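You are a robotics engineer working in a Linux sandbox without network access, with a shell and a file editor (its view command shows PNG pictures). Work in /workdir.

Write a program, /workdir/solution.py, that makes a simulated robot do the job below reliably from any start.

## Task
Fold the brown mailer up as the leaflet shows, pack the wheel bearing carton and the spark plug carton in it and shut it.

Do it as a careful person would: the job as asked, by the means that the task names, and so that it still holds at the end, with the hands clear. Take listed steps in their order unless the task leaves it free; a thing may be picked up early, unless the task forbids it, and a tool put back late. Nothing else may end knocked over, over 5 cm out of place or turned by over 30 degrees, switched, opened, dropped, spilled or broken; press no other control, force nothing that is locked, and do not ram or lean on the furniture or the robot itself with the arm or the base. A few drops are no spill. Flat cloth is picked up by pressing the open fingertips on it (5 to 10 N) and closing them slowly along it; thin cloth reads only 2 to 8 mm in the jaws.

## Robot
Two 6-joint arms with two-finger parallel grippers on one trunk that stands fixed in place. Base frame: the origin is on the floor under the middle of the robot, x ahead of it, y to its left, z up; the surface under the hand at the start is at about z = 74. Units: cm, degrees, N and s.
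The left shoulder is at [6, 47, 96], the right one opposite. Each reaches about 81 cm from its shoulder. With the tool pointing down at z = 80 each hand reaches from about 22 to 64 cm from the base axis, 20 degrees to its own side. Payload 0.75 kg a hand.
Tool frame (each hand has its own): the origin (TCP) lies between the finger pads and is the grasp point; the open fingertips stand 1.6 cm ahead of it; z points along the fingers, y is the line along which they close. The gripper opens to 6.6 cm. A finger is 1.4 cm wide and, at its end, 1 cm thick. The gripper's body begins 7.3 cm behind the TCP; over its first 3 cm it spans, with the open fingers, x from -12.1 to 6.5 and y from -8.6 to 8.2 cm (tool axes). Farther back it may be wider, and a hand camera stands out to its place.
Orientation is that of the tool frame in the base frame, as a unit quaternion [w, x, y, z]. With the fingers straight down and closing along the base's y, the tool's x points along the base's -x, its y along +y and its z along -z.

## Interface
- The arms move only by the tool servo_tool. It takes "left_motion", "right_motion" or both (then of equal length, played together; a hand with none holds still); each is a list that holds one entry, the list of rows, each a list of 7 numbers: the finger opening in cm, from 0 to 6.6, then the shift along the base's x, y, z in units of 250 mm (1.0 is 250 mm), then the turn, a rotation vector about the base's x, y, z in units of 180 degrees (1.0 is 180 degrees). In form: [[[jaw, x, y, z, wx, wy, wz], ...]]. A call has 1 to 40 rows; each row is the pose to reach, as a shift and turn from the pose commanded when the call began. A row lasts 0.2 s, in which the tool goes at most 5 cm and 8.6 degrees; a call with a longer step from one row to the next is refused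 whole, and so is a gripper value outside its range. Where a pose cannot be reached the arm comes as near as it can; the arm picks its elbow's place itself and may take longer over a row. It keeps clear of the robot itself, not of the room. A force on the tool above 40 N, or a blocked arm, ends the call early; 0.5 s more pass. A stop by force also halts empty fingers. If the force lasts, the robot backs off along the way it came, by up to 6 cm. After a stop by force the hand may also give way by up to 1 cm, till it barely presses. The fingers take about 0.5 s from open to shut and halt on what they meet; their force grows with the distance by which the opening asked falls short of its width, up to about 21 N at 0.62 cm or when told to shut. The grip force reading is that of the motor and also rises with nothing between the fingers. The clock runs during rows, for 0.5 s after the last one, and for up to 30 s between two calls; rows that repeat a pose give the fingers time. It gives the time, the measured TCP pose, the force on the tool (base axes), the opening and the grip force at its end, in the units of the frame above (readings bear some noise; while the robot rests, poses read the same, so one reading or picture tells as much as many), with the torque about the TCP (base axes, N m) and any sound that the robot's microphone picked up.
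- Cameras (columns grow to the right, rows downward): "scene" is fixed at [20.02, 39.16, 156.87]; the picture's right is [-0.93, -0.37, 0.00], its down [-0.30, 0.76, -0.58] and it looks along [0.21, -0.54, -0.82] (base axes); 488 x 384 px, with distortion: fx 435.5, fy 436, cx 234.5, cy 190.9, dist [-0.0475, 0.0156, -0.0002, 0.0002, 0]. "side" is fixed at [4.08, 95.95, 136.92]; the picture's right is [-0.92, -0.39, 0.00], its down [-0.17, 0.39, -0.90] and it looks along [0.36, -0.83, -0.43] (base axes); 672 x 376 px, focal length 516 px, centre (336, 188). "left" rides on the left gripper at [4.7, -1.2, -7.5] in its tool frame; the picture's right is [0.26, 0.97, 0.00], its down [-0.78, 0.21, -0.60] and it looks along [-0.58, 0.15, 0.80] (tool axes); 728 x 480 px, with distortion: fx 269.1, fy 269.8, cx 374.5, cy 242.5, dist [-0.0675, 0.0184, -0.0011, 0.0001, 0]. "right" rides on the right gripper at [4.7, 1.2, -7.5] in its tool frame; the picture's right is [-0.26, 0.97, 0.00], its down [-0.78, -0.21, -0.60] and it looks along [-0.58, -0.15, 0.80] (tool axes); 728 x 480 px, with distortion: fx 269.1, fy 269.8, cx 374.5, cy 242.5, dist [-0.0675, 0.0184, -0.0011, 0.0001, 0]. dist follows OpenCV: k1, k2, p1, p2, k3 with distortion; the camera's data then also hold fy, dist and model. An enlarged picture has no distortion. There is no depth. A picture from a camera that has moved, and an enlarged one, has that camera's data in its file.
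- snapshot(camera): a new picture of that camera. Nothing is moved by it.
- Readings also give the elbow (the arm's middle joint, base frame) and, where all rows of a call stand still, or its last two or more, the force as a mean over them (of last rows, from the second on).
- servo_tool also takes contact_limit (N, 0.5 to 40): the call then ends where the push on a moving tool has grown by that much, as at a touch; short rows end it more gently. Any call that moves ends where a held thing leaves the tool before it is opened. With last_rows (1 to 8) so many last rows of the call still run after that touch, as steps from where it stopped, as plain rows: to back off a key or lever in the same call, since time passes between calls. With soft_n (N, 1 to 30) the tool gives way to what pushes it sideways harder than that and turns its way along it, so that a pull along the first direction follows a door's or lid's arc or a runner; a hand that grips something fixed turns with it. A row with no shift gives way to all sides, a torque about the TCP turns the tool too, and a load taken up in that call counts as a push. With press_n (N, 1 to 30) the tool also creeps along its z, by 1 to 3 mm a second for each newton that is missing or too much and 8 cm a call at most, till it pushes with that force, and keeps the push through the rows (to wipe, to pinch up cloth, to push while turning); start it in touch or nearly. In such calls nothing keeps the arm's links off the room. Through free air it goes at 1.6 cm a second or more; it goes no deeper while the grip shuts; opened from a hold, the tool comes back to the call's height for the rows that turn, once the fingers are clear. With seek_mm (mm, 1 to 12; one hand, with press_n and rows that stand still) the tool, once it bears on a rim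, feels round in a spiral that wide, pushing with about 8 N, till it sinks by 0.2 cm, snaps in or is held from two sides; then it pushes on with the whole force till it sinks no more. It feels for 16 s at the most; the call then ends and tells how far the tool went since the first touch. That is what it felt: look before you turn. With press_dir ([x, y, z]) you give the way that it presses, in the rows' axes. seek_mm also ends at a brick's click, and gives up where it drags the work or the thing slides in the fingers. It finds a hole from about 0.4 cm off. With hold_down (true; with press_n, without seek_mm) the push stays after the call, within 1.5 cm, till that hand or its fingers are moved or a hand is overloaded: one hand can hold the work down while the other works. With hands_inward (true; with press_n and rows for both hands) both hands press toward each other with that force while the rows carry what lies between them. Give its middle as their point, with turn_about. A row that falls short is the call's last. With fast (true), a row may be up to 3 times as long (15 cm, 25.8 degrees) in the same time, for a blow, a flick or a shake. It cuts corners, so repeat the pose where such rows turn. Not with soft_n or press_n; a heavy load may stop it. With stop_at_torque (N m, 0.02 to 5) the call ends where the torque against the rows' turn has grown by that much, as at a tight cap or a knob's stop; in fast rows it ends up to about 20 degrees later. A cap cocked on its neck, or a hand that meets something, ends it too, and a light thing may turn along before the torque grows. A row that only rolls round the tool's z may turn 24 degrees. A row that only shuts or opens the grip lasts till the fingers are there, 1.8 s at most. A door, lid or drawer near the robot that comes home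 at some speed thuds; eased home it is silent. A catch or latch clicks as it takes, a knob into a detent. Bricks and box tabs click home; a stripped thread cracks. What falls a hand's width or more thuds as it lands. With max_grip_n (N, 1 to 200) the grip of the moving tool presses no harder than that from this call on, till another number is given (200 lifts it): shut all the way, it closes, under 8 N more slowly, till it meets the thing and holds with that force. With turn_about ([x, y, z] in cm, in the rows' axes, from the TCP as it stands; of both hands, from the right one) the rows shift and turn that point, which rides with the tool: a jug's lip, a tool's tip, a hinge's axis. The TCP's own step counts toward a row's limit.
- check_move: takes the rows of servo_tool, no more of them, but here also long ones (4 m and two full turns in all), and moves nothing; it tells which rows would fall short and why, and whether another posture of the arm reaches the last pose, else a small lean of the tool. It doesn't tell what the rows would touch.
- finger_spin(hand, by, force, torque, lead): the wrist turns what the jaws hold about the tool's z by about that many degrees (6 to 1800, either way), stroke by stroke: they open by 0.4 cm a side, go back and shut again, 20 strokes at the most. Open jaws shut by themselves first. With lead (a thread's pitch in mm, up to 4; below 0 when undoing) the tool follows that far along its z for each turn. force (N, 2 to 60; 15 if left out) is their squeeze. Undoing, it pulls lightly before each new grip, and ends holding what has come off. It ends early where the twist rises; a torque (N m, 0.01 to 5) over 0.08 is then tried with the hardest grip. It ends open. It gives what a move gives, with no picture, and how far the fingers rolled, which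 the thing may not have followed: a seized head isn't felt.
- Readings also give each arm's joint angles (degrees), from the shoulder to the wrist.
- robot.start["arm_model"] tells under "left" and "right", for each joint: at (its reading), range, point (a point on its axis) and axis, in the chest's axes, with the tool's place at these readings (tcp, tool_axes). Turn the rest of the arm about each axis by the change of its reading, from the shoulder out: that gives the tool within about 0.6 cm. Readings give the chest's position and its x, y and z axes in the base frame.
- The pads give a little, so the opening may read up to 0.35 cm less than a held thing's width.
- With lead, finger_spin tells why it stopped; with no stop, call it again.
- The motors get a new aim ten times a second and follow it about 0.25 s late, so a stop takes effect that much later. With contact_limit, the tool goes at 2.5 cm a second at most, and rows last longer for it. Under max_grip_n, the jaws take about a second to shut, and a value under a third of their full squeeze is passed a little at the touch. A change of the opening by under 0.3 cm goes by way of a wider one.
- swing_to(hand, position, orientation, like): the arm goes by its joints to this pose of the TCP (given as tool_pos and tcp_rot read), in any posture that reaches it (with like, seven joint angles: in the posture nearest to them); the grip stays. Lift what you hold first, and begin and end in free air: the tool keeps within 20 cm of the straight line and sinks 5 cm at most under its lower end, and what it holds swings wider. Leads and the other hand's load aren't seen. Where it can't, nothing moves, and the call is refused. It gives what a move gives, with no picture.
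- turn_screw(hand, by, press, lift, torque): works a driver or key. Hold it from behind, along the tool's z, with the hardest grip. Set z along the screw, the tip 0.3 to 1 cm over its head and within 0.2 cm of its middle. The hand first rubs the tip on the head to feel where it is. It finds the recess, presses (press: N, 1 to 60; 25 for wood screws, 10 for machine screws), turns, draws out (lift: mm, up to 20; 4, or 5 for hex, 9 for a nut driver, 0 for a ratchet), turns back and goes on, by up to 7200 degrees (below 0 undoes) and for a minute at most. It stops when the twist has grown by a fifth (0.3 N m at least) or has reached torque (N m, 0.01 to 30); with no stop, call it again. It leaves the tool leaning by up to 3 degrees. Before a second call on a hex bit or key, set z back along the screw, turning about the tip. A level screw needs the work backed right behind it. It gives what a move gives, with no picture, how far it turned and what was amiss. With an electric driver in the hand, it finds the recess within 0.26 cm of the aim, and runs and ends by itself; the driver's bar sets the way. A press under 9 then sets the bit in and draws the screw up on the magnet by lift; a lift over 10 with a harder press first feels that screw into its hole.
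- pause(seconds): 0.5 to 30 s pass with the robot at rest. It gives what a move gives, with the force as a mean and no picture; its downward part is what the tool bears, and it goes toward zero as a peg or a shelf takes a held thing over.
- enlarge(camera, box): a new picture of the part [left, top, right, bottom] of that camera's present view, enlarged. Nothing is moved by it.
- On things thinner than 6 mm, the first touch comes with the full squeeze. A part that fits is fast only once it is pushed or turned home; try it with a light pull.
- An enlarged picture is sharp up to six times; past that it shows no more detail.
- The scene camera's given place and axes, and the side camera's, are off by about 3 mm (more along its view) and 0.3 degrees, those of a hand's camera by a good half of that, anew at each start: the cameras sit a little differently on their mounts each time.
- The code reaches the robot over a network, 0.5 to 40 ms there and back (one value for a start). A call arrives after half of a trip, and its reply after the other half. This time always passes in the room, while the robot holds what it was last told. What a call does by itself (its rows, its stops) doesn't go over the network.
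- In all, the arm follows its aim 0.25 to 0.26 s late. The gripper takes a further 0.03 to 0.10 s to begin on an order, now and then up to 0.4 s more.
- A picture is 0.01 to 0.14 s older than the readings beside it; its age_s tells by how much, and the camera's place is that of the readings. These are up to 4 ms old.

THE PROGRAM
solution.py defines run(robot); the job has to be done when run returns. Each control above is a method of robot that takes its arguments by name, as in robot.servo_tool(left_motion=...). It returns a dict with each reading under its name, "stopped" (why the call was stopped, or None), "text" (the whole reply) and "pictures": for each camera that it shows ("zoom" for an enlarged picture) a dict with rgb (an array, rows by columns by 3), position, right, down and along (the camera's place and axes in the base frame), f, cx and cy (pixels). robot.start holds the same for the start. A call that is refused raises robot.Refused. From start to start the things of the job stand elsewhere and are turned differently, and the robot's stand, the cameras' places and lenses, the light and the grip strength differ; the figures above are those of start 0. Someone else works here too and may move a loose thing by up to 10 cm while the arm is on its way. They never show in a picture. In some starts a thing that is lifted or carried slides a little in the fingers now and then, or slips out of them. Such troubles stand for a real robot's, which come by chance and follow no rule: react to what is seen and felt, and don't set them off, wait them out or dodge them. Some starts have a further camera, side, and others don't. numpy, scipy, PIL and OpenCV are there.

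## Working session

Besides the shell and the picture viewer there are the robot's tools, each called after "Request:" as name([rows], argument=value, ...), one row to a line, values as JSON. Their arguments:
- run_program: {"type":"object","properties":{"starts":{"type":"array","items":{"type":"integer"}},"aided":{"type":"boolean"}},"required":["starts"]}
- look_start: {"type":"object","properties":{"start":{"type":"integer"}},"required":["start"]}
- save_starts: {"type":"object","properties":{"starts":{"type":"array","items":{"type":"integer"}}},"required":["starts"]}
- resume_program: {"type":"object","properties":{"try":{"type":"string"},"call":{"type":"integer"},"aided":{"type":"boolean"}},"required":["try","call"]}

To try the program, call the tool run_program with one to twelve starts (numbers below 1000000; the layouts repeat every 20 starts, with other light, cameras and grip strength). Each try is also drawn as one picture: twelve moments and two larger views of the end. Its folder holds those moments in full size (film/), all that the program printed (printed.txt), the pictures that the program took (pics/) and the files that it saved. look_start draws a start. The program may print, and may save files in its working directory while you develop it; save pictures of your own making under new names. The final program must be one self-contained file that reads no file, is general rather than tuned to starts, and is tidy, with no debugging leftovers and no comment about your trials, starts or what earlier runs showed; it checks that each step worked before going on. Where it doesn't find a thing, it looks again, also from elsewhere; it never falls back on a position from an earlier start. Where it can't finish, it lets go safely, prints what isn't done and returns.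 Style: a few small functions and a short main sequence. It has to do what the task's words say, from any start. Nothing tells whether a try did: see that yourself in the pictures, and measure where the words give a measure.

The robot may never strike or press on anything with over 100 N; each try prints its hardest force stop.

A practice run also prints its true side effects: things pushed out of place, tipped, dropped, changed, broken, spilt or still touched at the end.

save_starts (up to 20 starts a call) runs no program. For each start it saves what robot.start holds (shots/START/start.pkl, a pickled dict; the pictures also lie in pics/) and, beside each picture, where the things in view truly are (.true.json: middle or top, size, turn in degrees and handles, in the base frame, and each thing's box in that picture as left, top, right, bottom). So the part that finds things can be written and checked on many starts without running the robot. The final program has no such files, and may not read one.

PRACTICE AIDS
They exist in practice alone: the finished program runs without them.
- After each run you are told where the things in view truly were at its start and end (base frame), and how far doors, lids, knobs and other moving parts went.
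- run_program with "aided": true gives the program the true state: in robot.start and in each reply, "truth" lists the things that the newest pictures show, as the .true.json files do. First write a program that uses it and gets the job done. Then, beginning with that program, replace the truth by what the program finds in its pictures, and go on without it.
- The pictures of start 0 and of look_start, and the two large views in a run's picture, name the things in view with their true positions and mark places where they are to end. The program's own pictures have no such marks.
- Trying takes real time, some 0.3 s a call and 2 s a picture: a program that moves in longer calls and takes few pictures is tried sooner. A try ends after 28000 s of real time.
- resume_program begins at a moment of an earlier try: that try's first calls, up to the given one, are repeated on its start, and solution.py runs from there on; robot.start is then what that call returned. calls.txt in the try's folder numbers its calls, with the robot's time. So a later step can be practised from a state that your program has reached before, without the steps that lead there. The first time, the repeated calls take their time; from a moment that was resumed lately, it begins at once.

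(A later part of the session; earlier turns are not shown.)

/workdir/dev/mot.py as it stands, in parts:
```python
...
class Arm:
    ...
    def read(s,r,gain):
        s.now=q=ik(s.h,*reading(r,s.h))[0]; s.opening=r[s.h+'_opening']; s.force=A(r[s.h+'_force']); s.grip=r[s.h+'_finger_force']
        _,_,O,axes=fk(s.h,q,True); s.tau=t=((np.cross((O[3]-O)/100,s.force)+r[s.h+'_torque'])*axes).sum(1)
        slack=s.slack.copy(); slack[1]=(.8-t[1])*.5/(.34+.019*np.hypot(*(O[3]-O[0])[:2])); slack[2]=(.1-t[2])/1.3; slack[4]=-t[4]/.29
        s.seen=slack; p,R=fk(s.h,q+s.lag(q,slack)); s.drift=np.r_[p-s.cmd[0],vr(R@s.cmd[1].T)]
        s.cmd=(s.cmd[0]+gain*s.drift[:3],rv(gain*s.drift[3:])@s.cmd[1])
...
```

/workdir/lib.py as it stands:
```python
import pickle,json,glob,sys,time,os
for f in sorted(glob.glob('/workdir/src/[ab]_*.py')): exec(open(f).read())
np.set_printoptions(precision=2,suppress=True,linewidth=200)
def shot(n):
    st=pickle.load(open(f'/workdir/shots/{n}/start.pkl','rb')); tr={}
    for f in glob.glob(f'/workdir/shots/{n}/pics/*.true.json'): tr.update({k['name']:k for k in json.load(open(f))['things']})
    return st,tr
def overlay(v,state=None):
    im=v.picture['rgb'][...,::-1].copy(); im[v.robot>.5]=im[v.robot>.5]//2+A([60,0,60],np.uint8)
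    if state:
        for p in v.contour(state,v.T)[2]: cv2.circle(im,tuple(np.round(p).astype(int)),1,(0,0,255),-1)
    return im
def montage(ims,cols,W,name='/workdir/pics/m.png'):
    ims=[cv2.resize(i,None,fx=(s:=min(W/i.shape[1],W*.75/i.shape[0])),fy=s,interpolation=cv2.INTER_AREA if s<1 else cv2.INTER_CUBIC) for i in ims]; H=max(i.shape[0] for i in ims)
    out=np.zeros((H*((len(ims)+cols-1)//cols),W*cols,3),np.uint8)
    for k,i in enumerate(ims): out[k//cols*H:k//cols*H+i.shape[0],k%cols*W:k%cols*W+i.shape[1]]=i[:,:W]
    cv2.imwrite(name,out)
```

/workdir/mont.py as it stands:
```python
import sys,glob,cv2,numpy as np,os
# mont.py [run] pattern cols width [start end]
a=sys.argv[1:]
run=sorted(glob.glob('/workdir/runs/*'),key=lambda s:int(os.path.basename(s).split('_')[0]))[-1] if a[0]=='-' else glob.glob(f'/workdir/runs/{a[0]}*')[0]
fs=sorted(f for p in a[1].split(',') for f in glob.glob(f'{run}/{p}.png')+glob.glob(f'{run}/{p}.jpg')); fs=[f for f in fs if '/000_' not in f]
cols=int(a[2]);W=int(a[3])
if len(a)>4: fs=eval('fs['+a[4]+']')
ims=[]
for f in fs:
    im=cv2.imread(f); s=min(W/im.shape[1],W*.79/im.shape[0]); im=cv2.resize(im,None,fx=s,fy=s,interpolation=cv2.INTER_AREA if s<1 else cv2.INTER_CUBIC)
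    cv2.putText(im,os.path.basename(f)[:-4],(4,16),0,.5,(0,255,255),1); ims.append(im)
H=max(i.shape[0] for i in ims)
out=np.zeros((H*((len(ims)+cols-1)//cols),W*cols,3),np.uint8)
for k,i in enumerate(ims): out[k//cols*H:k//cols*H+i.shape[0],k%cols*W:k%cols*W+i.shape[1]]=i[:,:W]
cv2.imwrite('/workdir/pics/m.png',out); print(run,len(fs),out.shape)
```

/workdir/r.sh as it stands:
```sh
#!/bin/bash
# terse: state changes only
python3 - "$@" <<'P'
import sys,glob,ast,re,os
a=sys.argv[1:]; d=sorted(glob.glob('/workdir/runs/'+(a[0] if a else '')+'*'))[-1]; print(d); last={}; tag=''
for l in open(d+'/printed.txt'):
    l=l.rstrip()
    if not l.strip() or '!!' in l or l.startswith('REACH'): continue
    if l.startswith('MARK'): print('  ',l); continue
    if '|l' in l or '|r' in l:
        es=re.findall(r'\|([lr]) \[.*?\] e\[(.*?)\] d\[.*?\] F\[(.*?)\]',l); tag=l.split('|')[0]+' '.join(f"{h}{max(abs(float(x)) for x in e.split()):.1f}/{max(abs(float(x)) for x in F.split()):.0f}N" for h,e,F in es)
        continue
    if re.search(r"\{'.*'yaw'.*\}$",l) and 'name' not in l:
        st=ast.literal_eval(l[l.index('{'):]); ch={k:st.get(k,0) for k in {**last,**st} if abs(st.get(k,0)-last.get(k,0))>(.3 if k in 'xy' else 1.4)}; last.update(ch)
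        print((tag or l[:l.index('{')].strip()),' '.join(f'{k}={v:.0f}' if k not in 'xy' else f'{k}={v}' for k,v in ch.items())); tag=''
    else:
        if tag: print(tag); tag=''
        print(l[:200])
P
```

```bash
cd /workdir; df -h . | tail -1; du -sh runs; grep -h "^dragged\|^in g\|^held\|^gripped" runs/0{3,4}*/printed.txt | cut -c1-230 | sort | uniq | head -40; du -sh runs/043*/pics; ls runs/043*/pics | head
```

```text
/dev/vda        252G  2.1G   80G   3% /
502M	runs
dragged t38 |l [36.5 12.  74.3] e[ 0.03 -0.46  0.7 ] d[-0.5  0.2 -0.8] F[-10.   9.  11.] j0.0 |r [ 36.4 -12.3  74.2] e[-0.15  0.23  0.55] d[-0.7 -0.3 -1. ] F[-13. -10.  12.] j0.0
dragged t40 |l [34.8 11.7 74.3] e[-0. -0. -0.] d[-2.1 -0.6  1.1] F[ 2. -0.  1.] j0.0 |r [ 33.2 -12.9  74.2] e[-0. -0. -0.] d[-3.5 -0.3  1.4] F[ 0. -0. -1.] j0.0
dragged t50 |l [36.6 12.  74.3] e[ 0.15 -0.53  1.12] d[-0.9  0.6 -1.7] F[-14.  13.  19.] j0.0 |r [ 36.4 -12.2  74.1] e[-0.13  0.31  0.98] d[-1.1 -0.8 -1.9] F[-18. -15.  20.] j0.0
gripped g32.5 t19 |r [ 47.6 -21.7  74.5] e[0.21 0.   0.15] d[ 0.1 -0.1 -0.1] F[ 1. -0. -0.] j4.2
gripped g32.8 t20 |r [ 37.2 -26.9  74.3] e[ 0.02  0.06 -0.01] d[-0.2 -0.1 -0.2] F[10.  7. -0.] j2.1
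gripped g32.8 t295 |r [ 48.2 -22.1  74.4] e[ 0.16 -0.02  0.07] d[-0.4 -0.4 -1.2] F[15.  8. -1.] j4.2
gripped g33.0 t517 |r [ 28.2 -25.7  74.5] e[0.13 0.12 0.12] d[-0.3 -0.2 -0.5] F[ 5.  3. -1.] j4.2
gripped g33.0 t6 |r [ 47.2 -22.3  74.3] e[ 0.01 -0.02 -0.06] d[0.1 0.  0. ] F[-13.  -9.   3.] j4.2
gripped g33.1 t490 |r [ 46.  -27.1  74.3] e[0.01 0.13 0.01] d[0.2 0.2 0.3] F[-13.  -7.   2.] j2.1
gripped g33.3 t280 |r [ 37.1 -27.5  74.3] e[-0.14 -0.02 -0.01] d[-0.1  0.   0. ] F[-6. -3.  3.] j2.1
gripped g33.4 t5 |r [ 37.2 -27.   74.3] e[ 0.05  0.01 -0.04] d[-0.2 -0.1 -0.5] F[3. 2. 0.] j2.1
held t110    {'front': 14.9, 'topR': 0.8, 'wingR': 35.1, 'topL': 0.8, 'x': 37.1, 'y': -1.3, 'yaw': -89.5}
held t123    {'front': 14.7, 'topR': 0.9, 'wingR': 35.5, 'topL': 0.9, 'x': 37.2, 'y': -0.9, 'yaw': -89.0}
held t609 |l [33.   6.  78.1] e[ 0.4  -0.08  0.62] d[-0.1  0.4 -0.9] F[-3.  2. 12.] j0.1 |r [41.6 -1.3 84.7] e[ 0.    0.01 -0.01] d[ 0.   0.  -0.1] F[-9. -8.  5.] j2.4
held t666 |l [41.5 -1.6 84.7] e[ 0.09  0.06 -0.02] d[ 0.1  0.  -0.1] F[-10.  10.   5.] j2.5 |r [32.6 -9.3 78. ] e[0.21 0.21 0.54] d[-0.2 -0.  -0.4] F[-2. -0. 10.] j0.1
held t727 |l [34.9 -1.9 79.9] e[-0.01  0.04 -0.07] d[-0.1  0.3 -0.7] F[ 0. -4.  6.] j0.0 |r [40.  -5.1 82.2] e[0.82 0.42 2.01] d[-0.2 -0.5 -1.3] F[ 3. -2. 20.] j0.0
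held t96    {'front': 14.5, 'topR': 0.8, 'wingR': 36.5, 'topL': 0.9, 'x': 36.9, 'y': -1.0, 'yaw': -89.9}
held t96    {'front': 15.4, 'topR': 0.8, 'wingR': 36.4, 'topL': 1.0, 'x': 37.3, 'y': -1.4, 'yaw': -88.6}
in g0.0 t309 |r [ 38.7 -19.5  75. ] e[0.54 0.48 1.02] d[0.6 0.5 1.1] F[-11.  -9.   3.] j5.0
in g1.2 t28 |r [ 52.1 -10.5  74.1] e[ 0.12 -0.3   0.15] d[-0.1 -0.5 -0.7] F[-23. -20.   6.] j5.0
in g1.6 t335 |r [ 39.7 -19.1  76.5] e[1.37 0.62 2.47] d[-0.1 -0.5 -0.6] F[ -9. -11.  20.] j5.1
in g1.9 t31 |r [28.5 -3.1 74.1] e[-0.91  0.2   0.05] d[-1.  -0.  -0.8] F[-14. -16.   7.] j5.1
in g2.0 t322 |r [ 39.5 -18.9  76.5] e[1.3  0.56 2.5 ] d[ 0.1 -0.4 -0.4] F[-14. -14.  20.] j5.0
in g2.2 t55 |r [ 52.3 -10.9  74. ] e[ 0.08 -0.46 -0.01] d[-0.1 -0.6 -0.7] F[-26. -21.   5.] j5.1
in g2.4 t61 |r [29.3 -4.2 74.1] e[-0.81  0.1   0.05] d[-0.9 -0.  -0.6] F[-13. -16.   7.] j5.1
in g2.4 t69 |r [ 52.4 -10.7  74. ] e[ 0.13 -0.66 -0.02] d[-0.1 -0.8 -0.6] F[-25. -22.   5.] j5.1
in g2.5 t42 |r [ 52.2 -10.9  73.9] e[ 0.11 -0.8  -0.04] d[-0.1 -0.9 -0.7] F[-26. -22.   5.] j5.1
in g2.5 t57 |r [ 52.2 -11.1  74. ] e[ 0.16 -0.68 -0.03] d[-0.2 -0.9 -1.2] F[-26. -22.   7.] j5.1
in g3.1 t46 |r [29.  -3.6 74.1] e[-0.93  0.17  0.05] d[-0.9  0.2 -0.3] F[-13. -16.   5.] j5.1
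in g3.5 t312 |r [ 33.7 -17.8  74. ] e[ 0.06 -0.68  0.06] d[ 0.2 -0.6 -0.4] F[-11. -18.   8.] j5.1
in g3.5 t70 |r [ 52.4 -11.1  74. ] e[ 0.04 -0.77 -0.02] d[-0.4 -1.1 -1.6] F[-26. -23.   8.] j5.1
in g4.0 t83 |r [ 52.5 -10.7  73.9] e[ 0.08 -0.77 -0.05] d[-0.3 -1.  -1.3] F[-28. -25.   7.] j5.1
in g4.6 t338 |r [ 34.1 -17.1  74. ] e[ 0.29 -0.68  0.06] d[ 0.3 -0.7 -0.5] F[ -8. -18.   8.] j5.1
in g4.7 t325 |r [ 34.  -17.4  74. ] e[ 0.21 -1.01  0.06] d[ 0.  -1.2 -1.1] F[-12. -22.  12.] j5.1
in g5.2 t75 |r [29.7 -4.3 74. ] e[-1.27  0.18 -0.01] d[-1.4 -0.1 -1.2] F[-19. -18.  10.] j5.2
in g6.3 t283 |r [ 39.8 -20.6  76.2] e[ 1.72 -0.68  2.22] d[ 0.5 -1.6 -0.9] F[-10. -22.  22.] j5.2
in g7.0 t296 |r [ 39.8 -20.4  76. ] e[ 1.66 -0.81  2.06] d[ 0.5 -1.7 -1. ] F[-12. -26.  22.] j5.2
6.6M	runs/043_start18/pics
107_zoom.json
107_zoom.png
114_zoom.json
114_zoom.png
120_zoom.json
120_zoom.png
130_zoom.json
130_zoom.png
136_zoom.json
136_zoom.png
```

```bash
cd /workdir; for r in 036 037 038 039 040 041 042 043; do ./r.sh $r | cut -c1-150 | tr '\n' ';' | cut -c1-3000; echo; echo; done
```

```text
/workdir/runs/036_start18;===== clear [];gripped g32.5 t19 r0.2/1N;STOP stopped in row 2 (right hand): the held thing left the tool; the commanded pose is now the measured one [];   MARK 0 call 18;===== align [];STOP stopped in row 5 (right hand): the force on the tool passed its limit at 40 N (the readings are from after the stop); the commanded pose is now t;dragged t40 l0.0/2N r0.0/1N x=33.7 y=-0.6 yaw=-94;dragged t50 l1.1/19N r1.0/20N x=36.4 y=-0.1 yaw=-91;   MARK 1 call 30;===== wing [];t60 x=36.7;in g2.4 t69 r0.7/25N y=-0.4;let go t75 ;t75 ;in g4.0 t83 r0.8/28N x=37.1 wingR=76;let go t89 wingR=36;   MARK 2 call 55;===== prime [];t98 y=-0.8;tipped t111 l0.9/11N r0.2/13N x=35.8 yaw=-89 wingR=48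 front=47 back=5;primed t116 x=37.0 wingR=36 front=15 back=0;   MARK 3 call 73;===== front [];held t123 ;68 t134 l1.1/8N r0.4/8N x=37.6 yaw=-88 front=59;pinched g33.0 t137 l1.1/8N r0.2/6N front=69;135 t144 l0.3/8N r0.5/14N y=-1.6 yaw=-95 front=140 outerR=5 fearR=-6 bearR=5;front t175 y=-1.3 yaw=-89 front=84 outerR=0 fearR=-1 bearR=1;   MARK 4 call 90;===== back [];t185 front=87;100 t199 l1.1/9N r0.6/13N wingR=15 front=91 back=88 lid=7;top t211 l0.2/8N r0.1/4N x=36.6 y=-0.8 wingR=-8 front=84 back=126 lid=9;back t239 l0.4/3N r0.1/12N x=37.0 yaw=-86 wingR=8 back=83 outerR=2 lid=2;free t241 yaw=-88 outerR=0;   MARK 5 call 112;===== ears [-1];clamp g32.9 t248 back=75;recentred t250 x=37.7 y=-3.1 yaw=-90;pressed t251 r0.8/18N front=86;bearL t262 l0.1/12N r0.9/16N back=77 lid=1 bearL=142;bearL t280 back=71 bearL=85;fearL t289 l0.7/14N r0.8/15N fearL=154;fearL t307 front=84 fearL=92;   MARK 6 call 135;===== unclamp [1];   MARK 7 call 137;===== ears [1];clamp g32.4 t324 front=86;recentred t326 y=0.9;pressed t327 l0.8/13N ;bearR t340 l0.8/12N r0.5/13N x=38.2 yaw=-87 back=74 fearR=47 bearR=126;bearR t358 back=71 fearR=23 bearR=76;fearR t368 l0.8/12N r0.4/13N fearR=155;fearR t386 yaw=-89 fearR=93;   MARK 8 call 161;===== raise_side [1];35 t402 l0.8/10N r0.1/7N ;95 t406 l0.7/11N r0.2/12N ;raised t420 ;   MARK 9 call 175;===== roll_side [1];up t427 l0.7/11N r0.2/10N ;over t430 l0.7/10N r0.3/9N ;down t432 l0.7/10N r0.2/15N ;[];in t434 l0.7/10N r0.1/14N ;[];pinched t435 l0.7/10N r0.1/16N fearR=89;left t437 ;   MARK 10 call 189;


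/workdir/runs/037_start18;===== raise_side [1];lifted t386 l2.7/9N r3.5/5N wingR=7 x=36.9 yaw=-92;under t388 l2.8/7N r3.3/9N ;35 t393 l2.7/4N r3.5/8N ;85 t397 l2.7/4N r3.2/10N ;raised t410 ;   MARK 9 call 175;===== roll_side [1];up t422 l2.6/2N r0.2/11N ;over t425 l2.6/3N r0.3/9N ;down t427 l2.6/2N r0.3/14N ;[];in t429 l2.6/2N r0.5/14N ;[];pinched t431 l2.6/2N r0.6/15N ;left t432 ;   MARK 10 call 189;


/workdir/runs/038_start18;===== clear [];   MARK 0 call 19;gripped g32.8 t20 r0.1/10N;===== align [];dragged t38 l0.7/11N r0.6/13N x=36.2 yaw=-91;   MARK 1 call 25;===== wing [];t47 y=-0.5;in g2.5 t57 r0.7/26N x=36.8;let go t63 ;t63 ;in g3.5 t70 r0.8/26N y=-0.9 wingR=75;let go t77 wingR=35;   MARK 2 call 50;===== prime [];t85 yaw=-90;tipped t98 l0.9/10N r0.2/13N x=35.6 wingR=47 front=47 back=5;primed t103 x=36.9 wingR=35 front=15 back=0;   MARK 3 call 67;===== front [];held t110 y=-1.3;68 t122 l1.1/9N r0.2/9N x=37.5 front=63;pinched g33.3 t124 l1.1/10N r0.2/8N front=70;135 t131 l0.2/8N r0.6/14N yaw=-96 y=-2.0 front=141 outerR=5 fearR=-6 bearR=4;front t152 yaw=-90 y=-1.7 front=84 outerR=0 fearR=-1 bearR=1;   MARK 4 call 84;===== back [];t162 front=90;100 t174 l1.2/12N r0.6/14N y=-2.0 wingR=13 front=98 back=86 lid=7;top t186 l0.1/6N r0.1/4N x=36.8 y=-1.5 wingR=-12 front=84 back=134;back t204 l0.1/4N r0.1/11N x=37.2 wingR=6 back=83 outerR=2 bearR=-1 lid=2;free t206 outerR=0;   MARK 5 call 103;===== ears [-1];clamp g32.9 t211 front=86 back=78;recentred t213 x=37.7 y=-2.9;pressed t214 r0.7/13N ;fearL t225 l0.6/12N r0.7/12N yaw=-91 fearL=154;fearL t242 fearL=92;bearL t252 l0.1/10N r0.7/12N lid=0 fearL=110 bearL=146;bearL t270 back=74 fearL=92 bearL=88;   MARK 6 call 123;===== unclamp [1];   MARK 7 call 125;===== ears [1];clamp g32.5 t283 y=-3.2 wingR=1;recentred t285 y=0.8;pressed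 t287 l0.8/12N yaw=-90;fearR t301 l0.8/12N r0.5/13N fearR=152;fearR t318 fearR=92;bearR t328 l0.8/11N r0.1/10N back=79 fearR=106 bearR=145;bearR t346 back=73 fearR=92 bearR=87;   MARK 8 call 147;===== raise_side [1];lifted t352 l0.1/9N r0.1/9N y=1.1 front=75;under t354 l0.2/8N r0.1/9N outerR=2;35 t359 l0.8/14N r0.1/8N front=86 outerR=31 topR=10 innerR=9;85 t363 l0.8/12N r0.1/11N outerR=82 topR=4 innerR=4;raised t376 outerR=84 topR=1 innerR=1;   MARK 9 call 161;===== roll_side [1];up t388 l0.8/11N r0.1/11N y=0.8 outerR=90 bearR=89 topR=14 innerR=8;over t391 l0.8/11N r0.1/8N topR=61 innerR=19;down t393 l0.8/10N r0.1/13N topR=92 innerR=25;[];in t396 l0.7/12N r0.3/16N x=38.1 fearR=89 innerR=75;[];pinched t398 l0.7/12N r0.3/10N topR=76 innerR=104;left t400 innerR=102;   MARK 10 call 175;


/workdir/runs/039_start18;===== roll_side [1];up t386 l0.8/11N r0.2/11N front=86 back=74 outerR=88 topR=13 innerR=8 fearR=89 bearR=89 fearL=92 bearL=88 x=38.0 y=1.2 yaw=-89;over t389 l0.8/11N r0.1/9N outerR=90 topR=60 innerR=18 bearR=90;down t391 l0.8/11N r0.1/14N topR=84 innerR=35;in t393 l0.7/11N r0.3/16N topR=87 innerR=80;pinched t395 l0.7/10N r0.4/18N topR=70 innerR=110;left t398 topR=46 innerR=59;   MARK 10 call 175;===== swap [1];clamp g33.5 t419 back=72 outerR=49 topR=49 innerR=62 bearR=84;recentred t422 y=-4.0;   MARK 11 call 187;pressed t423 r0.9/16N;===== raise_side [-1];lifted t428 l0.1/6N r0.3/8N front=74 topR=47 innerR=60 yaw=-91;under t430 l0.3/12N r0.4/7N y=-4.4;35 t435 l0.1/8N r0.9/15N front=85 topR=49 innerR=62 y=-4.1 outerL=26 topL=15 innerL=14;85 t439 l0.0/11N r0.9/15N outerL=82 topL=9 innerL=4;raised t452 outerL=84 topL=6 innerL=1;   MARK 12 call 200;===== roll_side [-1];up t465 l0.2/11N r0.9/14N outerL=90 topL=13 innerL=6;over t468 l0.1/11N r0.9/13N fearL=94 bearL=91 topL=66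 innerL=15;down t470 l0.2/16N r0.9/13N topL=94 innerL=22;in t472 l0.4/17N r0.9/14N fearL=91 bearL=89 x=38.4 innerL=71;pinched t474 l0.4/16N r0.9/13N fearL=89 topL=72 innerL=108;left t477 fearL=88 topL=52 innerL=56;   MARK 13 call 214;===== pack [];free t482 topR=46 innerR=59 bearL=87 outerL=51;placed t504 l0.2/4N r0.4/10N ;packed t510 front=80 x=37.8;{'name': 'spark plug carton', 'centre': [36.9, -2.0, 75.2], 'size': [8.8, 2.2, 2.0], 'yaw': 73.0, 'tilt': 0, 'foot_top_z': [74.2, 76.2]};placed t532 l0.5/2N r2.4/24N front=82 outerR=58 topR=35 innerR=82 fearR=126 bearR=103;packed t538 outerR=51 topR=44 innerR=59 fearR=88 bearR=84 x=38.2 y=-5.1;{'name': 'wheel bearing carton', 'centre': [40.3, -6.2, 75.0], 'size': [4.3, 4.3, 1.6], 'yaw': -98.0, 'tilt': 0, 'foot_top_z': [74.2, 75.8]};   MARK 14 call 246;===== tuck [];clamp g32.5 t551 front=86 back=71 outerL=50 topL=54 innerL=59;recentred t554 x=37.6 y=0.9;got g33.4 t570 l0.7/14N r0.1/17N yaw=-89;bent t575 l0.8/13N r0.2/4N back=69 lid=4 tuck=98;tuck t580 back=71 lid=2 tuck=50;   MARK 15 call 264;===== fold_wing [1];90 t592 l0.8/12N r0.1/11N outerR=53 topR=50 innerR=64 bearR=86 wingR=84;140 t595 l0.8/13N r0.2/10N back=86 innerR=59 bearR=84 x=38.0 wingR=146;top t596 l0.8/13N r0.3/11N wingR=158;wingR t612 back=67 outerR=48 topR=46 y=0.3 outerL=46 innerL=61 wingR=76;   MARK 16 call 275;===== swap [1];clamp g33.1 t628 outerR=45 topR=50 innerR=64 y=0.9 topL=52 innerL=56 lid=4;recentred t630 front=84 y=-4.0;   MARK 17 call 283;pressed t631 r0.6/11N;===== fold_wing [-1];90 t644 l0.3/10N r0.7/11N wingL=65;140 t648 l0.1/10N r0.7/10N x=38.5 y=-4.4 yaw=-93 wingL=142;top t649 l0.1/10N r0.7/11N back=61 wingL=113;wingL t665 outerL=48 wingL=57;   MARK 18 call 294;


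/workdir/runs/040_start18;===== roll_side [1];up t386 l0.8/11N r0.1/12N front=86 back=74 outerR=88 topR=12 innerR=8 fearR=89 bearR=89 fearL=92 bearL=88 x=38.0 y=1.2 yaw=-89;over t389 l0.8/11N r0.1/11N outerR=90 topR=61 innerR=18 bearR=90;down t391 l0.8/11N r0.2/13N topR=84 innerR=35;in t393 l0.8/11N r0.3/16N topR=89 innerR=77;pinched g11.1 t395 l0.7/11N r0.6/13N topR=76 innerR=104;   TEXT ['heard: click'];down g30.3 t396 l0.7/10N r0.9/16N topR=88 innerR=92;down g16.6 t397 l0.7/10N r1.3/20N ;down g16.8 t398 l0.7/11N r1.5/20N ;open t400 l0.7/11N r0.1/5N ;left t403 ;   MARK 10 call 183;


/workdir/runs/041_start18;===== roll_side [1];up t386 l0.8/11N r0.1/11N front=86 back=74 outerR=88 topR=13 innerR=8 fearR=89 bearR=89 fearL=92 bearL=88 x=38.0 y=1.2 yaw=-89;over t389 l0.8/11N r0.1/10N outerR=90 topR=61 innerR=18 bearR=90;down t391 l0.8/11N r0.2/13N topR=84 innerR=36;in t393 l0.7/11N r0.3/16N topR=89 innerR=78;pinched g10.4 t395 l0.7/10N r0.6/11N topR=74 innerR=104;down g13.6 t396 l0.7/10N r1.2/18N ;left t400 ;   MARK 10 call 177;===== swap [1];clamp g33.1 t419 back=73;recentred t422 front=84 y=-3.9;   MARK 11 call 187;pressed t423 r0.6/15N;===== raise_side [-1];lifted t428 l0.0/6N r0.2/8N ;under t430 l0.2/10N r0.3/7N front=81;35 t435 l0.1/8N r0.6/13N outerR=85 topR=56 innerR=72 bearR=88 x=38.4 outerL=25 topL=17 innerL=15;85 t439 l0.1/11N r0.6/11N yaw=-91 outerL=82 topL=10 innerL=4;raised t452 outerL=83 topL=7 innerL=1;   MARK 12 call 200;===== roll_side [-1];up t465 l0.1/10N r0.6/11N bearL=90 outerL=90 topL=14 innerL=4;over t468 l0.1/11N r0.6/11N fearL=102 bearL=95 outerL=92 topL=66 innerL=14;down t470 l0.2/15N r0.6/11N fearL=100 topL=89 innerL=27;in t472 l0.4/16N r0.7/12N fearL=91 bearL=89 x=38.7 outerL=90 innerL=76;pinched g9.5 t474 l0.7/10N r0.7/11N bearL=91 topL=73 innerL=105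;down g15.2 t476 l1.3/18N r0.7/10N ;left t479 fearL=87 topL=49 innerL=57;   MARK 13 call 216;===== probe [];push 80 t488 l0.7/20N r0.6/10N back=75 topR=51 innerR=76 bearL=89 x=38.4 outerL=51 lid=13 wingL=15;push 88 t490 l0.8/17N r0.5/10N front=83 topR=49 innerR=79 yaw=-89 lid=25 wingL=23;push 94 t491 l0.7/17N r0.6/10N back=90 topR=50 innerR=77 lid=11 wingL=9;push 100 t492 l1.0/17N r0.5/11N lid=18;free t508 back=81 wingL=-1;free t513 ;   MARK 14 call 233;


/workdir/runs/042_start18;===== straighten [1];pushed t383 l0.8/11N r0.2/14N front=87 back=88 outerR=45 fearR=88 bearR=84 wingR=8 fearL=92 bearL=88 x=37.9 y=1.2 yaw=-90;straight t393 front=86 back=80;   MARK 10 call 168;===== roll_side [1];up t405 l0.8/11N r0.1/11N outerR=90 fearR=89 bearR=89 topR=13 innerR=8;over t408 l0.8/11N r0.0/10N topR=62 innerR=19;down t410 l0.8/10N r0.1/13N topR=74 innerR=44;pinched g32.9 t414 l0.8/10N r0.3/16N x=38.2 topR=71 innerR=109;down 6 g7.1 t416 l0.8/10N r0.7/12N topR=76 innerR=104;pinched g32.7 t420 l0.8/10N r0.2/16N topR=74 innerR=106;down 4 g3.9 t422 l0.8/10N r0.5/8N topR=75 innerR=105;pinched g32.9 t425 l0.8/10N r0.3/16N innerR=106;down 9 g10.8 t428 l0.7/11N r1.0/15N topR=79 innerR=102;pinched g33.1 t431 l0.8/10N r0.2/16N topR=76 innerR=104;down 6 g7.8 t434 l0.7/10N r0.7/12N topR=79 innerR=101;left t439 topR=77;   MARK 11 call 200;===== swap [1];clamp g32.5 t459 ;recentred t461 x=37.7 y=-3.9;   MARK 12 call 212;pressed t462 r0.7/15N;===== raise_side [-1];lifted t468 l0.0/5N r0.2/8N y=-4.2;under t470 l0.2/9N r0.2/7N front=80;35 t475 l0.0/8N r0.7/14N front=87 yaw=-91 outerL=23 topL=20 innerL=15;85 t478 l0.1/11N r0.7/13N outerL=82 topL=11 innerL=4;raised t492 y=-3.9 outerL=84 topL=7 innerL=1;   MARK 13 call 225;===== roll_side [-1];up t505 l0.3/12N r0.7/13N bearL=90 x=38.1 outerL=90 topL=16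 innerL=4;over t507 l0.1/10N r0.7/13N topL=70 innerL=13;down t509 l0.0/14N r0.7/13N topL=80 innerL=40;pinched g33.3 t513 l0.3/18N r0.7/12N fearL=89 topL=70 innerL=110;down 6 g8.5 t516 l0.6/12N r0.7/13N topL=80 innerL=101;pinched g33.0 t519 l0.1/19N r0.7/12N topL=77 innerL=103;down 4 g3.3 t521 l0.2/8N r0.7/12N topL=79 innerL=101;pinched g33.1 t525 l0.2/17N r0.7/12N topL=78 innerL=103;down 9 g10.7 t527 l0.9/15N r0.7/12N topL=83 innerL=97;pinched g32.8 t531 l0.1/18N r0.7/11N x=38.5 topL=79 innerL=101;down 6 g6.9 t533 l0.6/11N r0.7/13N topL=83 innerL=98;left t539 front=85 topL=80 innerL=99;   MARK 14 call 256;===== swap [-1];clamp g33.1 t556 ;recentred t559 x=37.6 y=1.0;   MARK 15 call 266;pressed t560 l0.7/15N;===== tuck [];got g33.4 t568 l0.7/14N r0.1/2N ;bent t573 l0.7/13N r0.2/8N front=83 lid=2 tuck=98;tuck t578 tuck=50;   MARK 16 call 277;===== fold_wing [1];90 t588 l0.6/13N r0.1/10N wingR=85;140 t592 l0.6/12N r0.1/11N back=86 wingR=145;top t593 l0.6/12N r0.0/9N back=87 wingR=155;held t609 l0.6/12N r0.0/9N back=89 x=38.0 lid=0 tuck=47;wingR t613 front=81 back=80 wingR=74 y=0.7 innerR=103;   MARK 17 call 289;===== swap [1];clamp g32.3 t630 front=83 y=1.1;recentred t633 x=37.6 y=-3.8;   MARK 18 call 300;pressed t634 r0.5/10N;===== fold_wing [-1];90 t646 l0.1/11N r0.5/11N front=85 wingR=79 topL=79 wingL=85;140 t650 l0.2/10N r0.6/11N front=82 back=87 wingL=143;top t651 l0.1/10N r0.5/10N back=90 wingL=154;held t666 l0.1/10N r0.5/10N ;wingL t670 yaw=-89 innerL=100 wingL=73;   MARK 19 call 313;===== shut [];free t674 back=80;8/88 t686 l0.2/18N r0.1/5N back=91 lid=7 tuck=82;   TEXT ['heard: click'];38/95 t690 l0.6/12N r0.1/5N wingR=81


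/workdir/runs/043_start18;===== back [];t160 front=88 wingR=35 x=37.4 y=-1.9 yaw=-90;100 t172 l1.1/9N r0.6/11N wingR=15 x=37.8 yaw=-86 back=93;top t180 l0.2/6N r0.1/5N front=84 wingR=-11 x=36.5 y=-0.8 yaw=-89 back=134 lid=7;pressed t192 l0.3/6N r0.2/5N back=142 lid=3 bearR=-2 bearL=-2;back t214 l0.2/11N r0.1/11N wingR=7 x=37.2 yaw=-87 back=133 lid=1 outerR=2;free t216 outerR=0;   MARK 5 call 108;===== ears [1];clamp g25.4 t224 front=78 x=43.9 y=-3.7 yaw=-61 back=85 fearL=-2 wingL=2;recentred t227 ;pressed t229 l0.2/5N ;fearR t242 l0.2/4N r0.2/16N x=45.9 y=-0.9 yaw=-49;fearR t260 ;STOP None ['right hand out of reach, approached as far as the arm can: row 4 (row 4: joint 2 at its end (1 is at the shoulder); short by 0.7 cm and 3.;STOP None ['right hand out of reach, approached as far as the arm can: row 1 (row 1: joint 2 at its end (1 is at the shoulder); short by 0.8 cm and 0.;STOP None ['right hand out of reach, approached as far as the arm can: row 2 (row 2: joint 2 at its end (1 is at the shoulder); short by 0.4 cm and 1.;bearR t264 l0.2/3N r0.0/17N ;bearR t283 ;   MARK 6 call 131;===== unclamp [-1];   MARK 7 call 133;===== ears [-1];clamp g33.1 t298 front=86 back=80 lid=8;recentred t303 x=37.9 y=-3.8 yaw=-90;pressed t304 r0.8/14N ;fearL t317 l0.7/13N r0.7/12N fearL=156;fearL t335 fearL=93;bearL t344 l0.1/11N r0.7/11N back=83 bearL=146 fearL=111;bearL t362 back=79 bearL=88 fearL=93;   MARK 8 call 157;===== raise_side [-1];lifted t368 l0.2/8N r0.2/8N front=73 wingR=1;under t370 l0.2/10N r0.3/6N outerL=2 topL=2;35 t375 l0.1/9N r0.7/13N front=87 outerL=23 topL=21 innerL=14;85 t379 l0.1/12N r0.7/12N outerL=82 topL=11 innerL=4;raised t392 outerL=84 topL=8 innerL=1;   MARK 9 call 171;===== roll_side [-1];up t405 l0.3/12N r0.7/12N bearL=90 outerL=90 topL=15 innerL=4;over t408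 l0.0/11N r0.7/12N topL=69 innerL=13;down t410 l0.1/14N r0.7/12N topL=77 innerL=44;pinched g6.2 t418 l0.2/16N r0.7/11N fearL=89 topL=70 innerL=110;down 9 g7.6 t420 l0.6/12N r0.7/11N topL=79 innerL=102;pinched g32.5 t424 l0.1/17N r0.7/12N topL=75 innerL=105;down 6 g7.0 t426 l0.5/11N r0.7/11N topL=80 innerL=101;pinched g32.9 t429 l0.1/16N r0.7/11N x=38.2 topL=77 innerL=103;down 12 g12.5 t432 l1.1/17N r0.7/12N back=81 topL=84 innerL=96;FAILED latch;
```

```bash
cd /workdir; python3 mont.py 038 'pics/*zoom' 8 240; python3 -c "
import cv2;print(cv2.imread('/workdir/pics/m.png').shape)"
```

```text
/workdir/runs/038_start18 31 (756, 1920, 3)
(756, 1920, 3)
```

View /workdir/pics/m.png

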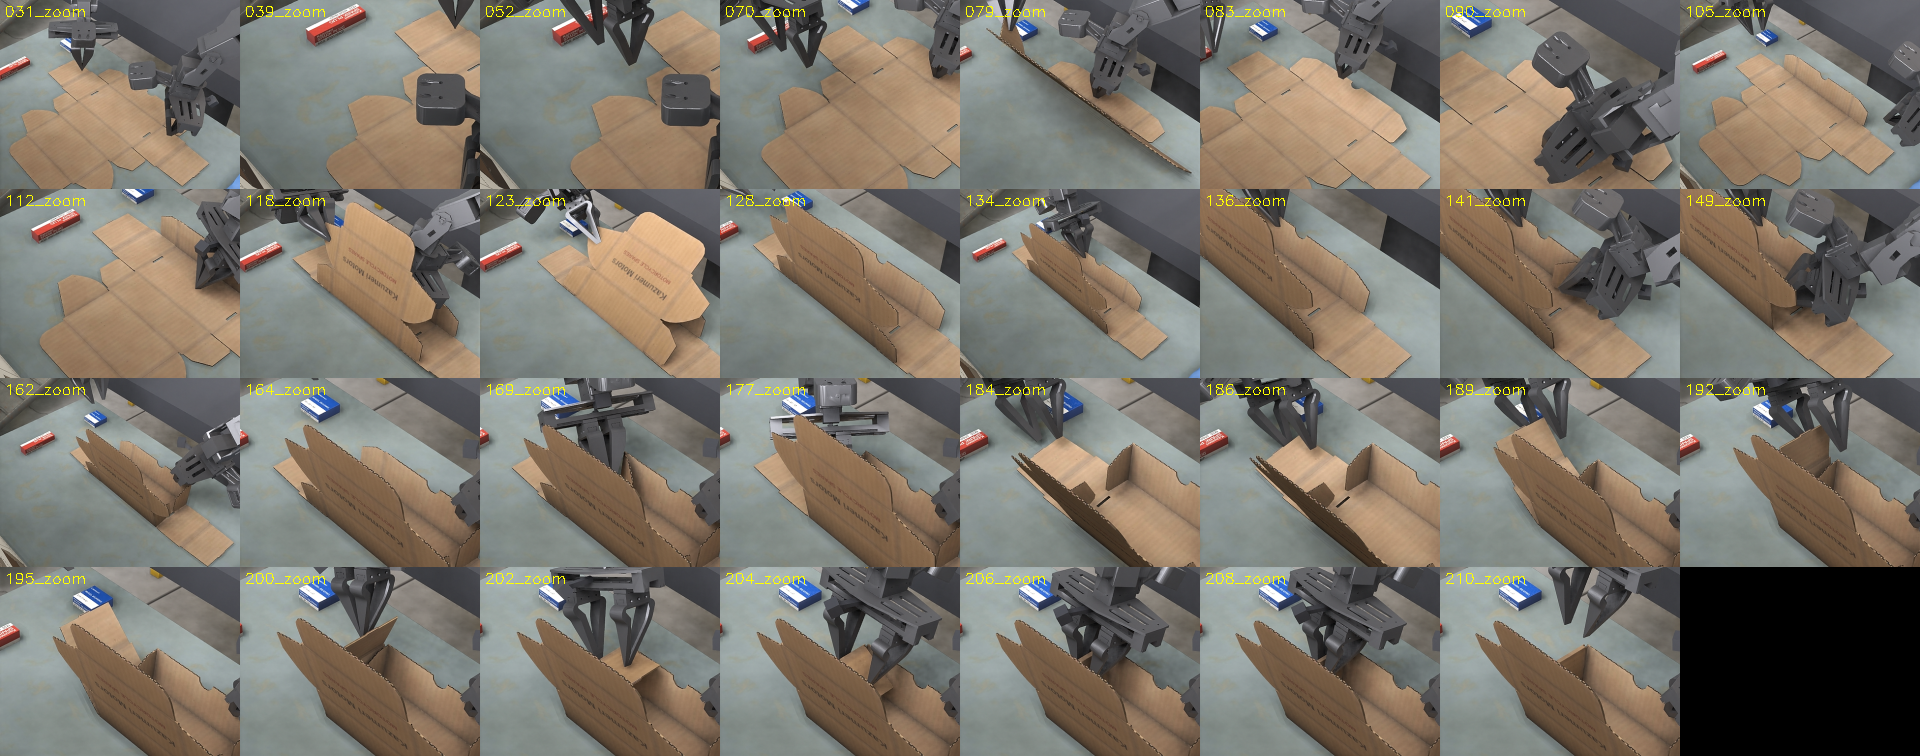

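```bash
cd /workdir; cat > t.py <<'E'
exec(open('lib.py').read())
for n in range(20):
    st,tr=shot(n); P=st['pictures']
    m=tr['brown mailer']
    print(n,P['scene']['position'],round(P['scene']['f']),P['scene']['rgb'].shape[:2],P['side']['position'] if 'side' in P else '-', 'M',m['centre'][:2],m['yaw'],[ (k[:5],tr[k]['centre'][:2],tr[k]['yaw']) for k in tr if 'carton' in k])
print([ (k,v.get('centre'),v.get('size')) for k,v in tr.items() if not k.startswith('brown mailer')])
E
python3 t.py
```

```text
0 [ 20.02  39.16 156.87] 436 (384, 488) [  4.08  95.95 136.92] M [38.1, -1.4] -81.0 [('wheel', [38.2, -27.2], 102.0), ('spark', [56.6, -22.1], -37.0)]
1 [ 33.5   58.77 141.49] 432 (384, 488) [-25.62 125.49 143.58] M [41.5, 6.9] -152.0 [('wheel', [60.6, -27.1], 25.0), ('spark', [40.6, -32.6], 15.0)]
2 [ -7.63 -91.09 219.72] 502 (384, 488) [ 22.01  75.22 109.3 ] M [34.9, 1.5] -85.0 [('wheel', [33.3, -32.8], 107.0), ('spark', [30.7, -24.1], -122.0)]
3 [ 21.19  61.11 136.61] 485 (384, 488) [ 25.06 -89.95 108.61] M [34.2, -1.5] -103.0 [('wheel', [55.1, -18.9], 70.0), ('spark', [28.1, -27.3], -139.0)]
4 [ 28.71  66.55 134.11] 470 (384, 488) [  7.6  -84.06 110.27] M [40.0, 5.6] 175.0 [('wheel', [29.5, -22.6], -13.0), ('spark', [45.3, -25.4], -125.0)]
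5 [ 17.99  68.87 139.93] 502 (384, 488) [  0.56 -73.4  126.2 ] M [37.2, 4.8] -66.0 [('wheel', [26.5, -16.6], -164.0), ('spark', [43.1, -26.2], 171.0)]
6 [  5.83 -48.52 158.33] 478 (384, 488) [ 18.44  63.27 124.48] M [35.7, -1.7] -126.0 [('wheel', [31.5, -27.4], 106.0), ('spark', [53.8, -23.6], 148.0)]
7 [-16.85 118.93 182.85] 502 (384, 488) [ 24.74 -79.12 121.02] M [36.2, 5.3] -59.0 [('wheel', [41.9, -13.5], 121.0), ('spark', [52.3, -23.1], -100.0)]
8 [-30.41 -92.83 207.18] 502 (384, 488) [ 11.33  64.77 124.11] M [35.2, -2.3] -73.0 [('wheel', [42.4, -30.9], -26.0), ('spark', [29.7, -30.2], 134.0)]
9 [ 88.25  22.94 153.23] 370 (384, 488) [  7.6  -79.57 119.49] M [32.7, 4.7] -64.0 [('wheel', [53.9, -20.9], -137.0), ('spark', [30.4, -25.4], 151.0)]
10 [ 16.86  56.88 132.33] 502 (384, 488) [  4.25 139.23 122.7 ] M [36.8, 2.5] 112.0 [('wheel', [51.7, -25.5], 101.0), ('spark', [45.1, -29.8], -110.0)]
11 [ 29.63  59.64 149.06] 440 (384, 488) [ -10.54 -113.79  118.47] M [33.5, 6.5] -157.0 [('wheel', [52.8, -19.2], -123.0), ('spark', [22.8, -23.7], -111.0)]
12 [  7.85 -74.7  131.84] 502 (384, 488) [  5.21  69.95 125.76] M [33.4, 6.1] -133.0 [('wheel', [47.1, -28.4], -30.0), ('spark', [28.2, -21.7], 159.0)]
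13 [ 78.09  48.76 135.87] 425 (384, 488) [ 10.74 -80.22 104.44] M [36.0, 2.7] -107.0 [('wheel', [29.5, -20.9], -135.0), ('spark', [46.1, -25.8], 113.0)]
14 [-18.79 -42.58 130.76] 456 (384, 488) [ 34.42  75.11 106.61] M [33.1, 4.8] -128.0 [('wheel', [49.6, -16.5], -70.0), ('spark', [40.9, -24.7], 162.0)]
15 [ 21.43  74.22 133.82] 502 (384, 488) [ 13.58 -86.33 124.74] M [36.1, -6.1] -117.0 [('wheel', [37.3, -27.7], -66.0), ('spark', [24.8, -29.2], 75.0)]
16 [-30.44 -84.18 160.98] 502 (384, 488) [ 26.61  87.5  114.77] M [39.8, 0.0] 40.0 [('wheel', [50.5, -17.5], 149.0), ('spark', [26.1, -23.6], -95.0)]
17 [ 22.7   58.74 150.93] 481 (384, 488) [ 14.63 -76.2  117.95] M [42.1, 11.3] -159.0 [('wheel', [41.1, -21.5], -74.0), ('spark', [31.9, -21.0], -16.0)]
18 [ 86.93  41.56 139.69] 468 (384, 488) [  11.25 -114.68  128.58] M [33.3, -0.6] -94.0 [('wheel', [47.2, -22.3], 144.0), ('spark', [37.2, -27.0], 60.0)]
19 [ 18.62 -72.74 135.43] 460 (384, 488) [ 72.38 107.07 131.12] M [31.6, 7.1] -100.0 [('wheel', [42.5, -21.5], -89.0), ('spark', [28.3, -24.4], 108.0)]
[('wheel bearing carton', [42.5, -21.5, 74.8], [4.3, 4.3, 1.6]), ('spark plug carton', [28.3, -24.4, 75.0], [8.8, 2.2, 2.0])]
```

```bash
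cd /workdir; cat runs/043*/pics/107_zoom.json | tr -d ' \n' | cut -c1-600; echo; python3 - <<'E'
exec(open('lib.py').read())
st,tr=shot(18); print({k:v for k,v in st['pictures']['scene'].items() if k!='rgb'}); print(st.keys()); print(st['text'][:1500])
print(cv2.imread(glob.glob('runs/043*/pics/107_zoom.png')[0]).shape)
E
head -5 runs/043*/calls.txt | cut -c1-300; tail -3 runs/043*/calls.txt | cut -c1-300
```

```text
{"position":[86.93,41.56,139.69],"right":[-0.7654,0.6436,0.0],"down":[0.4005,0.4763,-0.7828],"along":[-0.5038,-0.5992,-0.6223],"f":832.2,"cx":165.5,"cy":105.9,"age_s":0.041}

{'position': array([ 86.93,  41.56, 139.69]), 'right': array([-0.77,  0.64,  0.  ]), 'down': array([ 0.4 ,  0.48, -0.78]), 'along': array([-0.5 , -0.6 , -0.62]), 'f': 468.4, 'cx': 234.5, 'cy': 190.9, 'fy': 468.9, 'dist': array([-0.05,  0.02, -0.  ,  0.  ,  0.  ]), 'model': 'radial', 'age_s': 0.033}
dict_keys(['stopped', 'text', 't', 'left_tool_pos', 'left_tcp_rot', 'left_force', 'left_torque', 'left_opening', 'left_finger_force', 'left_joint angles', 'left_elbow', 'right_tool_pos', 'right_tcp_rot', 'right_force', 'right_torque', 'right_opening', 'right_finger_force', 'right_joint angles', 'right_elbow', 'chest position', 'chest axes', 'pictures', 'arm_model'])
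t: 0.0
left_tool_pos: [35.25, 3.44, 102.92]
left_tcp_rot: [-0.003, 0.001, 1.0, 0.006]
left_force: [-0.4, 0.4, -0.2]
left_torque: [0.0, -0.03, 0.02]
left_opening: 6.62
left_finger_force: 0.1
left_joint angles: [56.1, 39.7, 0.0, 35.6, 0.0, 105.5, 56.0]
left_elbow: [19.23, 27.5, 115.36]
right_tool_pos: [44.29, -31.82, 98.88]
right_tcp_rot: [-0.006, -0.001, 1.0, -0.002]
right_force: [-0.7, -0.4, -0.2]
right_torque: [0.03, 0.0, -0.04]
right_opening: 6.59
right_finger_force: 0.1
right_joint angles: [21.6, 11.7, 0.0, 88.5, 0.1, 80.5, 21.4]
right_elbow: [17.07, -42.55, 124.26]
chest position: [-0.0, 0.0, 96.0]
chest axes: [[1.0, 0.0, 0.0], [0.0, 1.0, 0.0], [0.0, 0.0, 1.0]]
(385, 488, 3)
1 0.1 s snapshot
2 2.6 s servo_tool
3 4.0 s servo_tool
4 5.5 s servo_tool
5 7.3 s servo_tool
193 431.9 s servo_tool
194 431.9 s enlarge
195 433.8 s servo_tool
```

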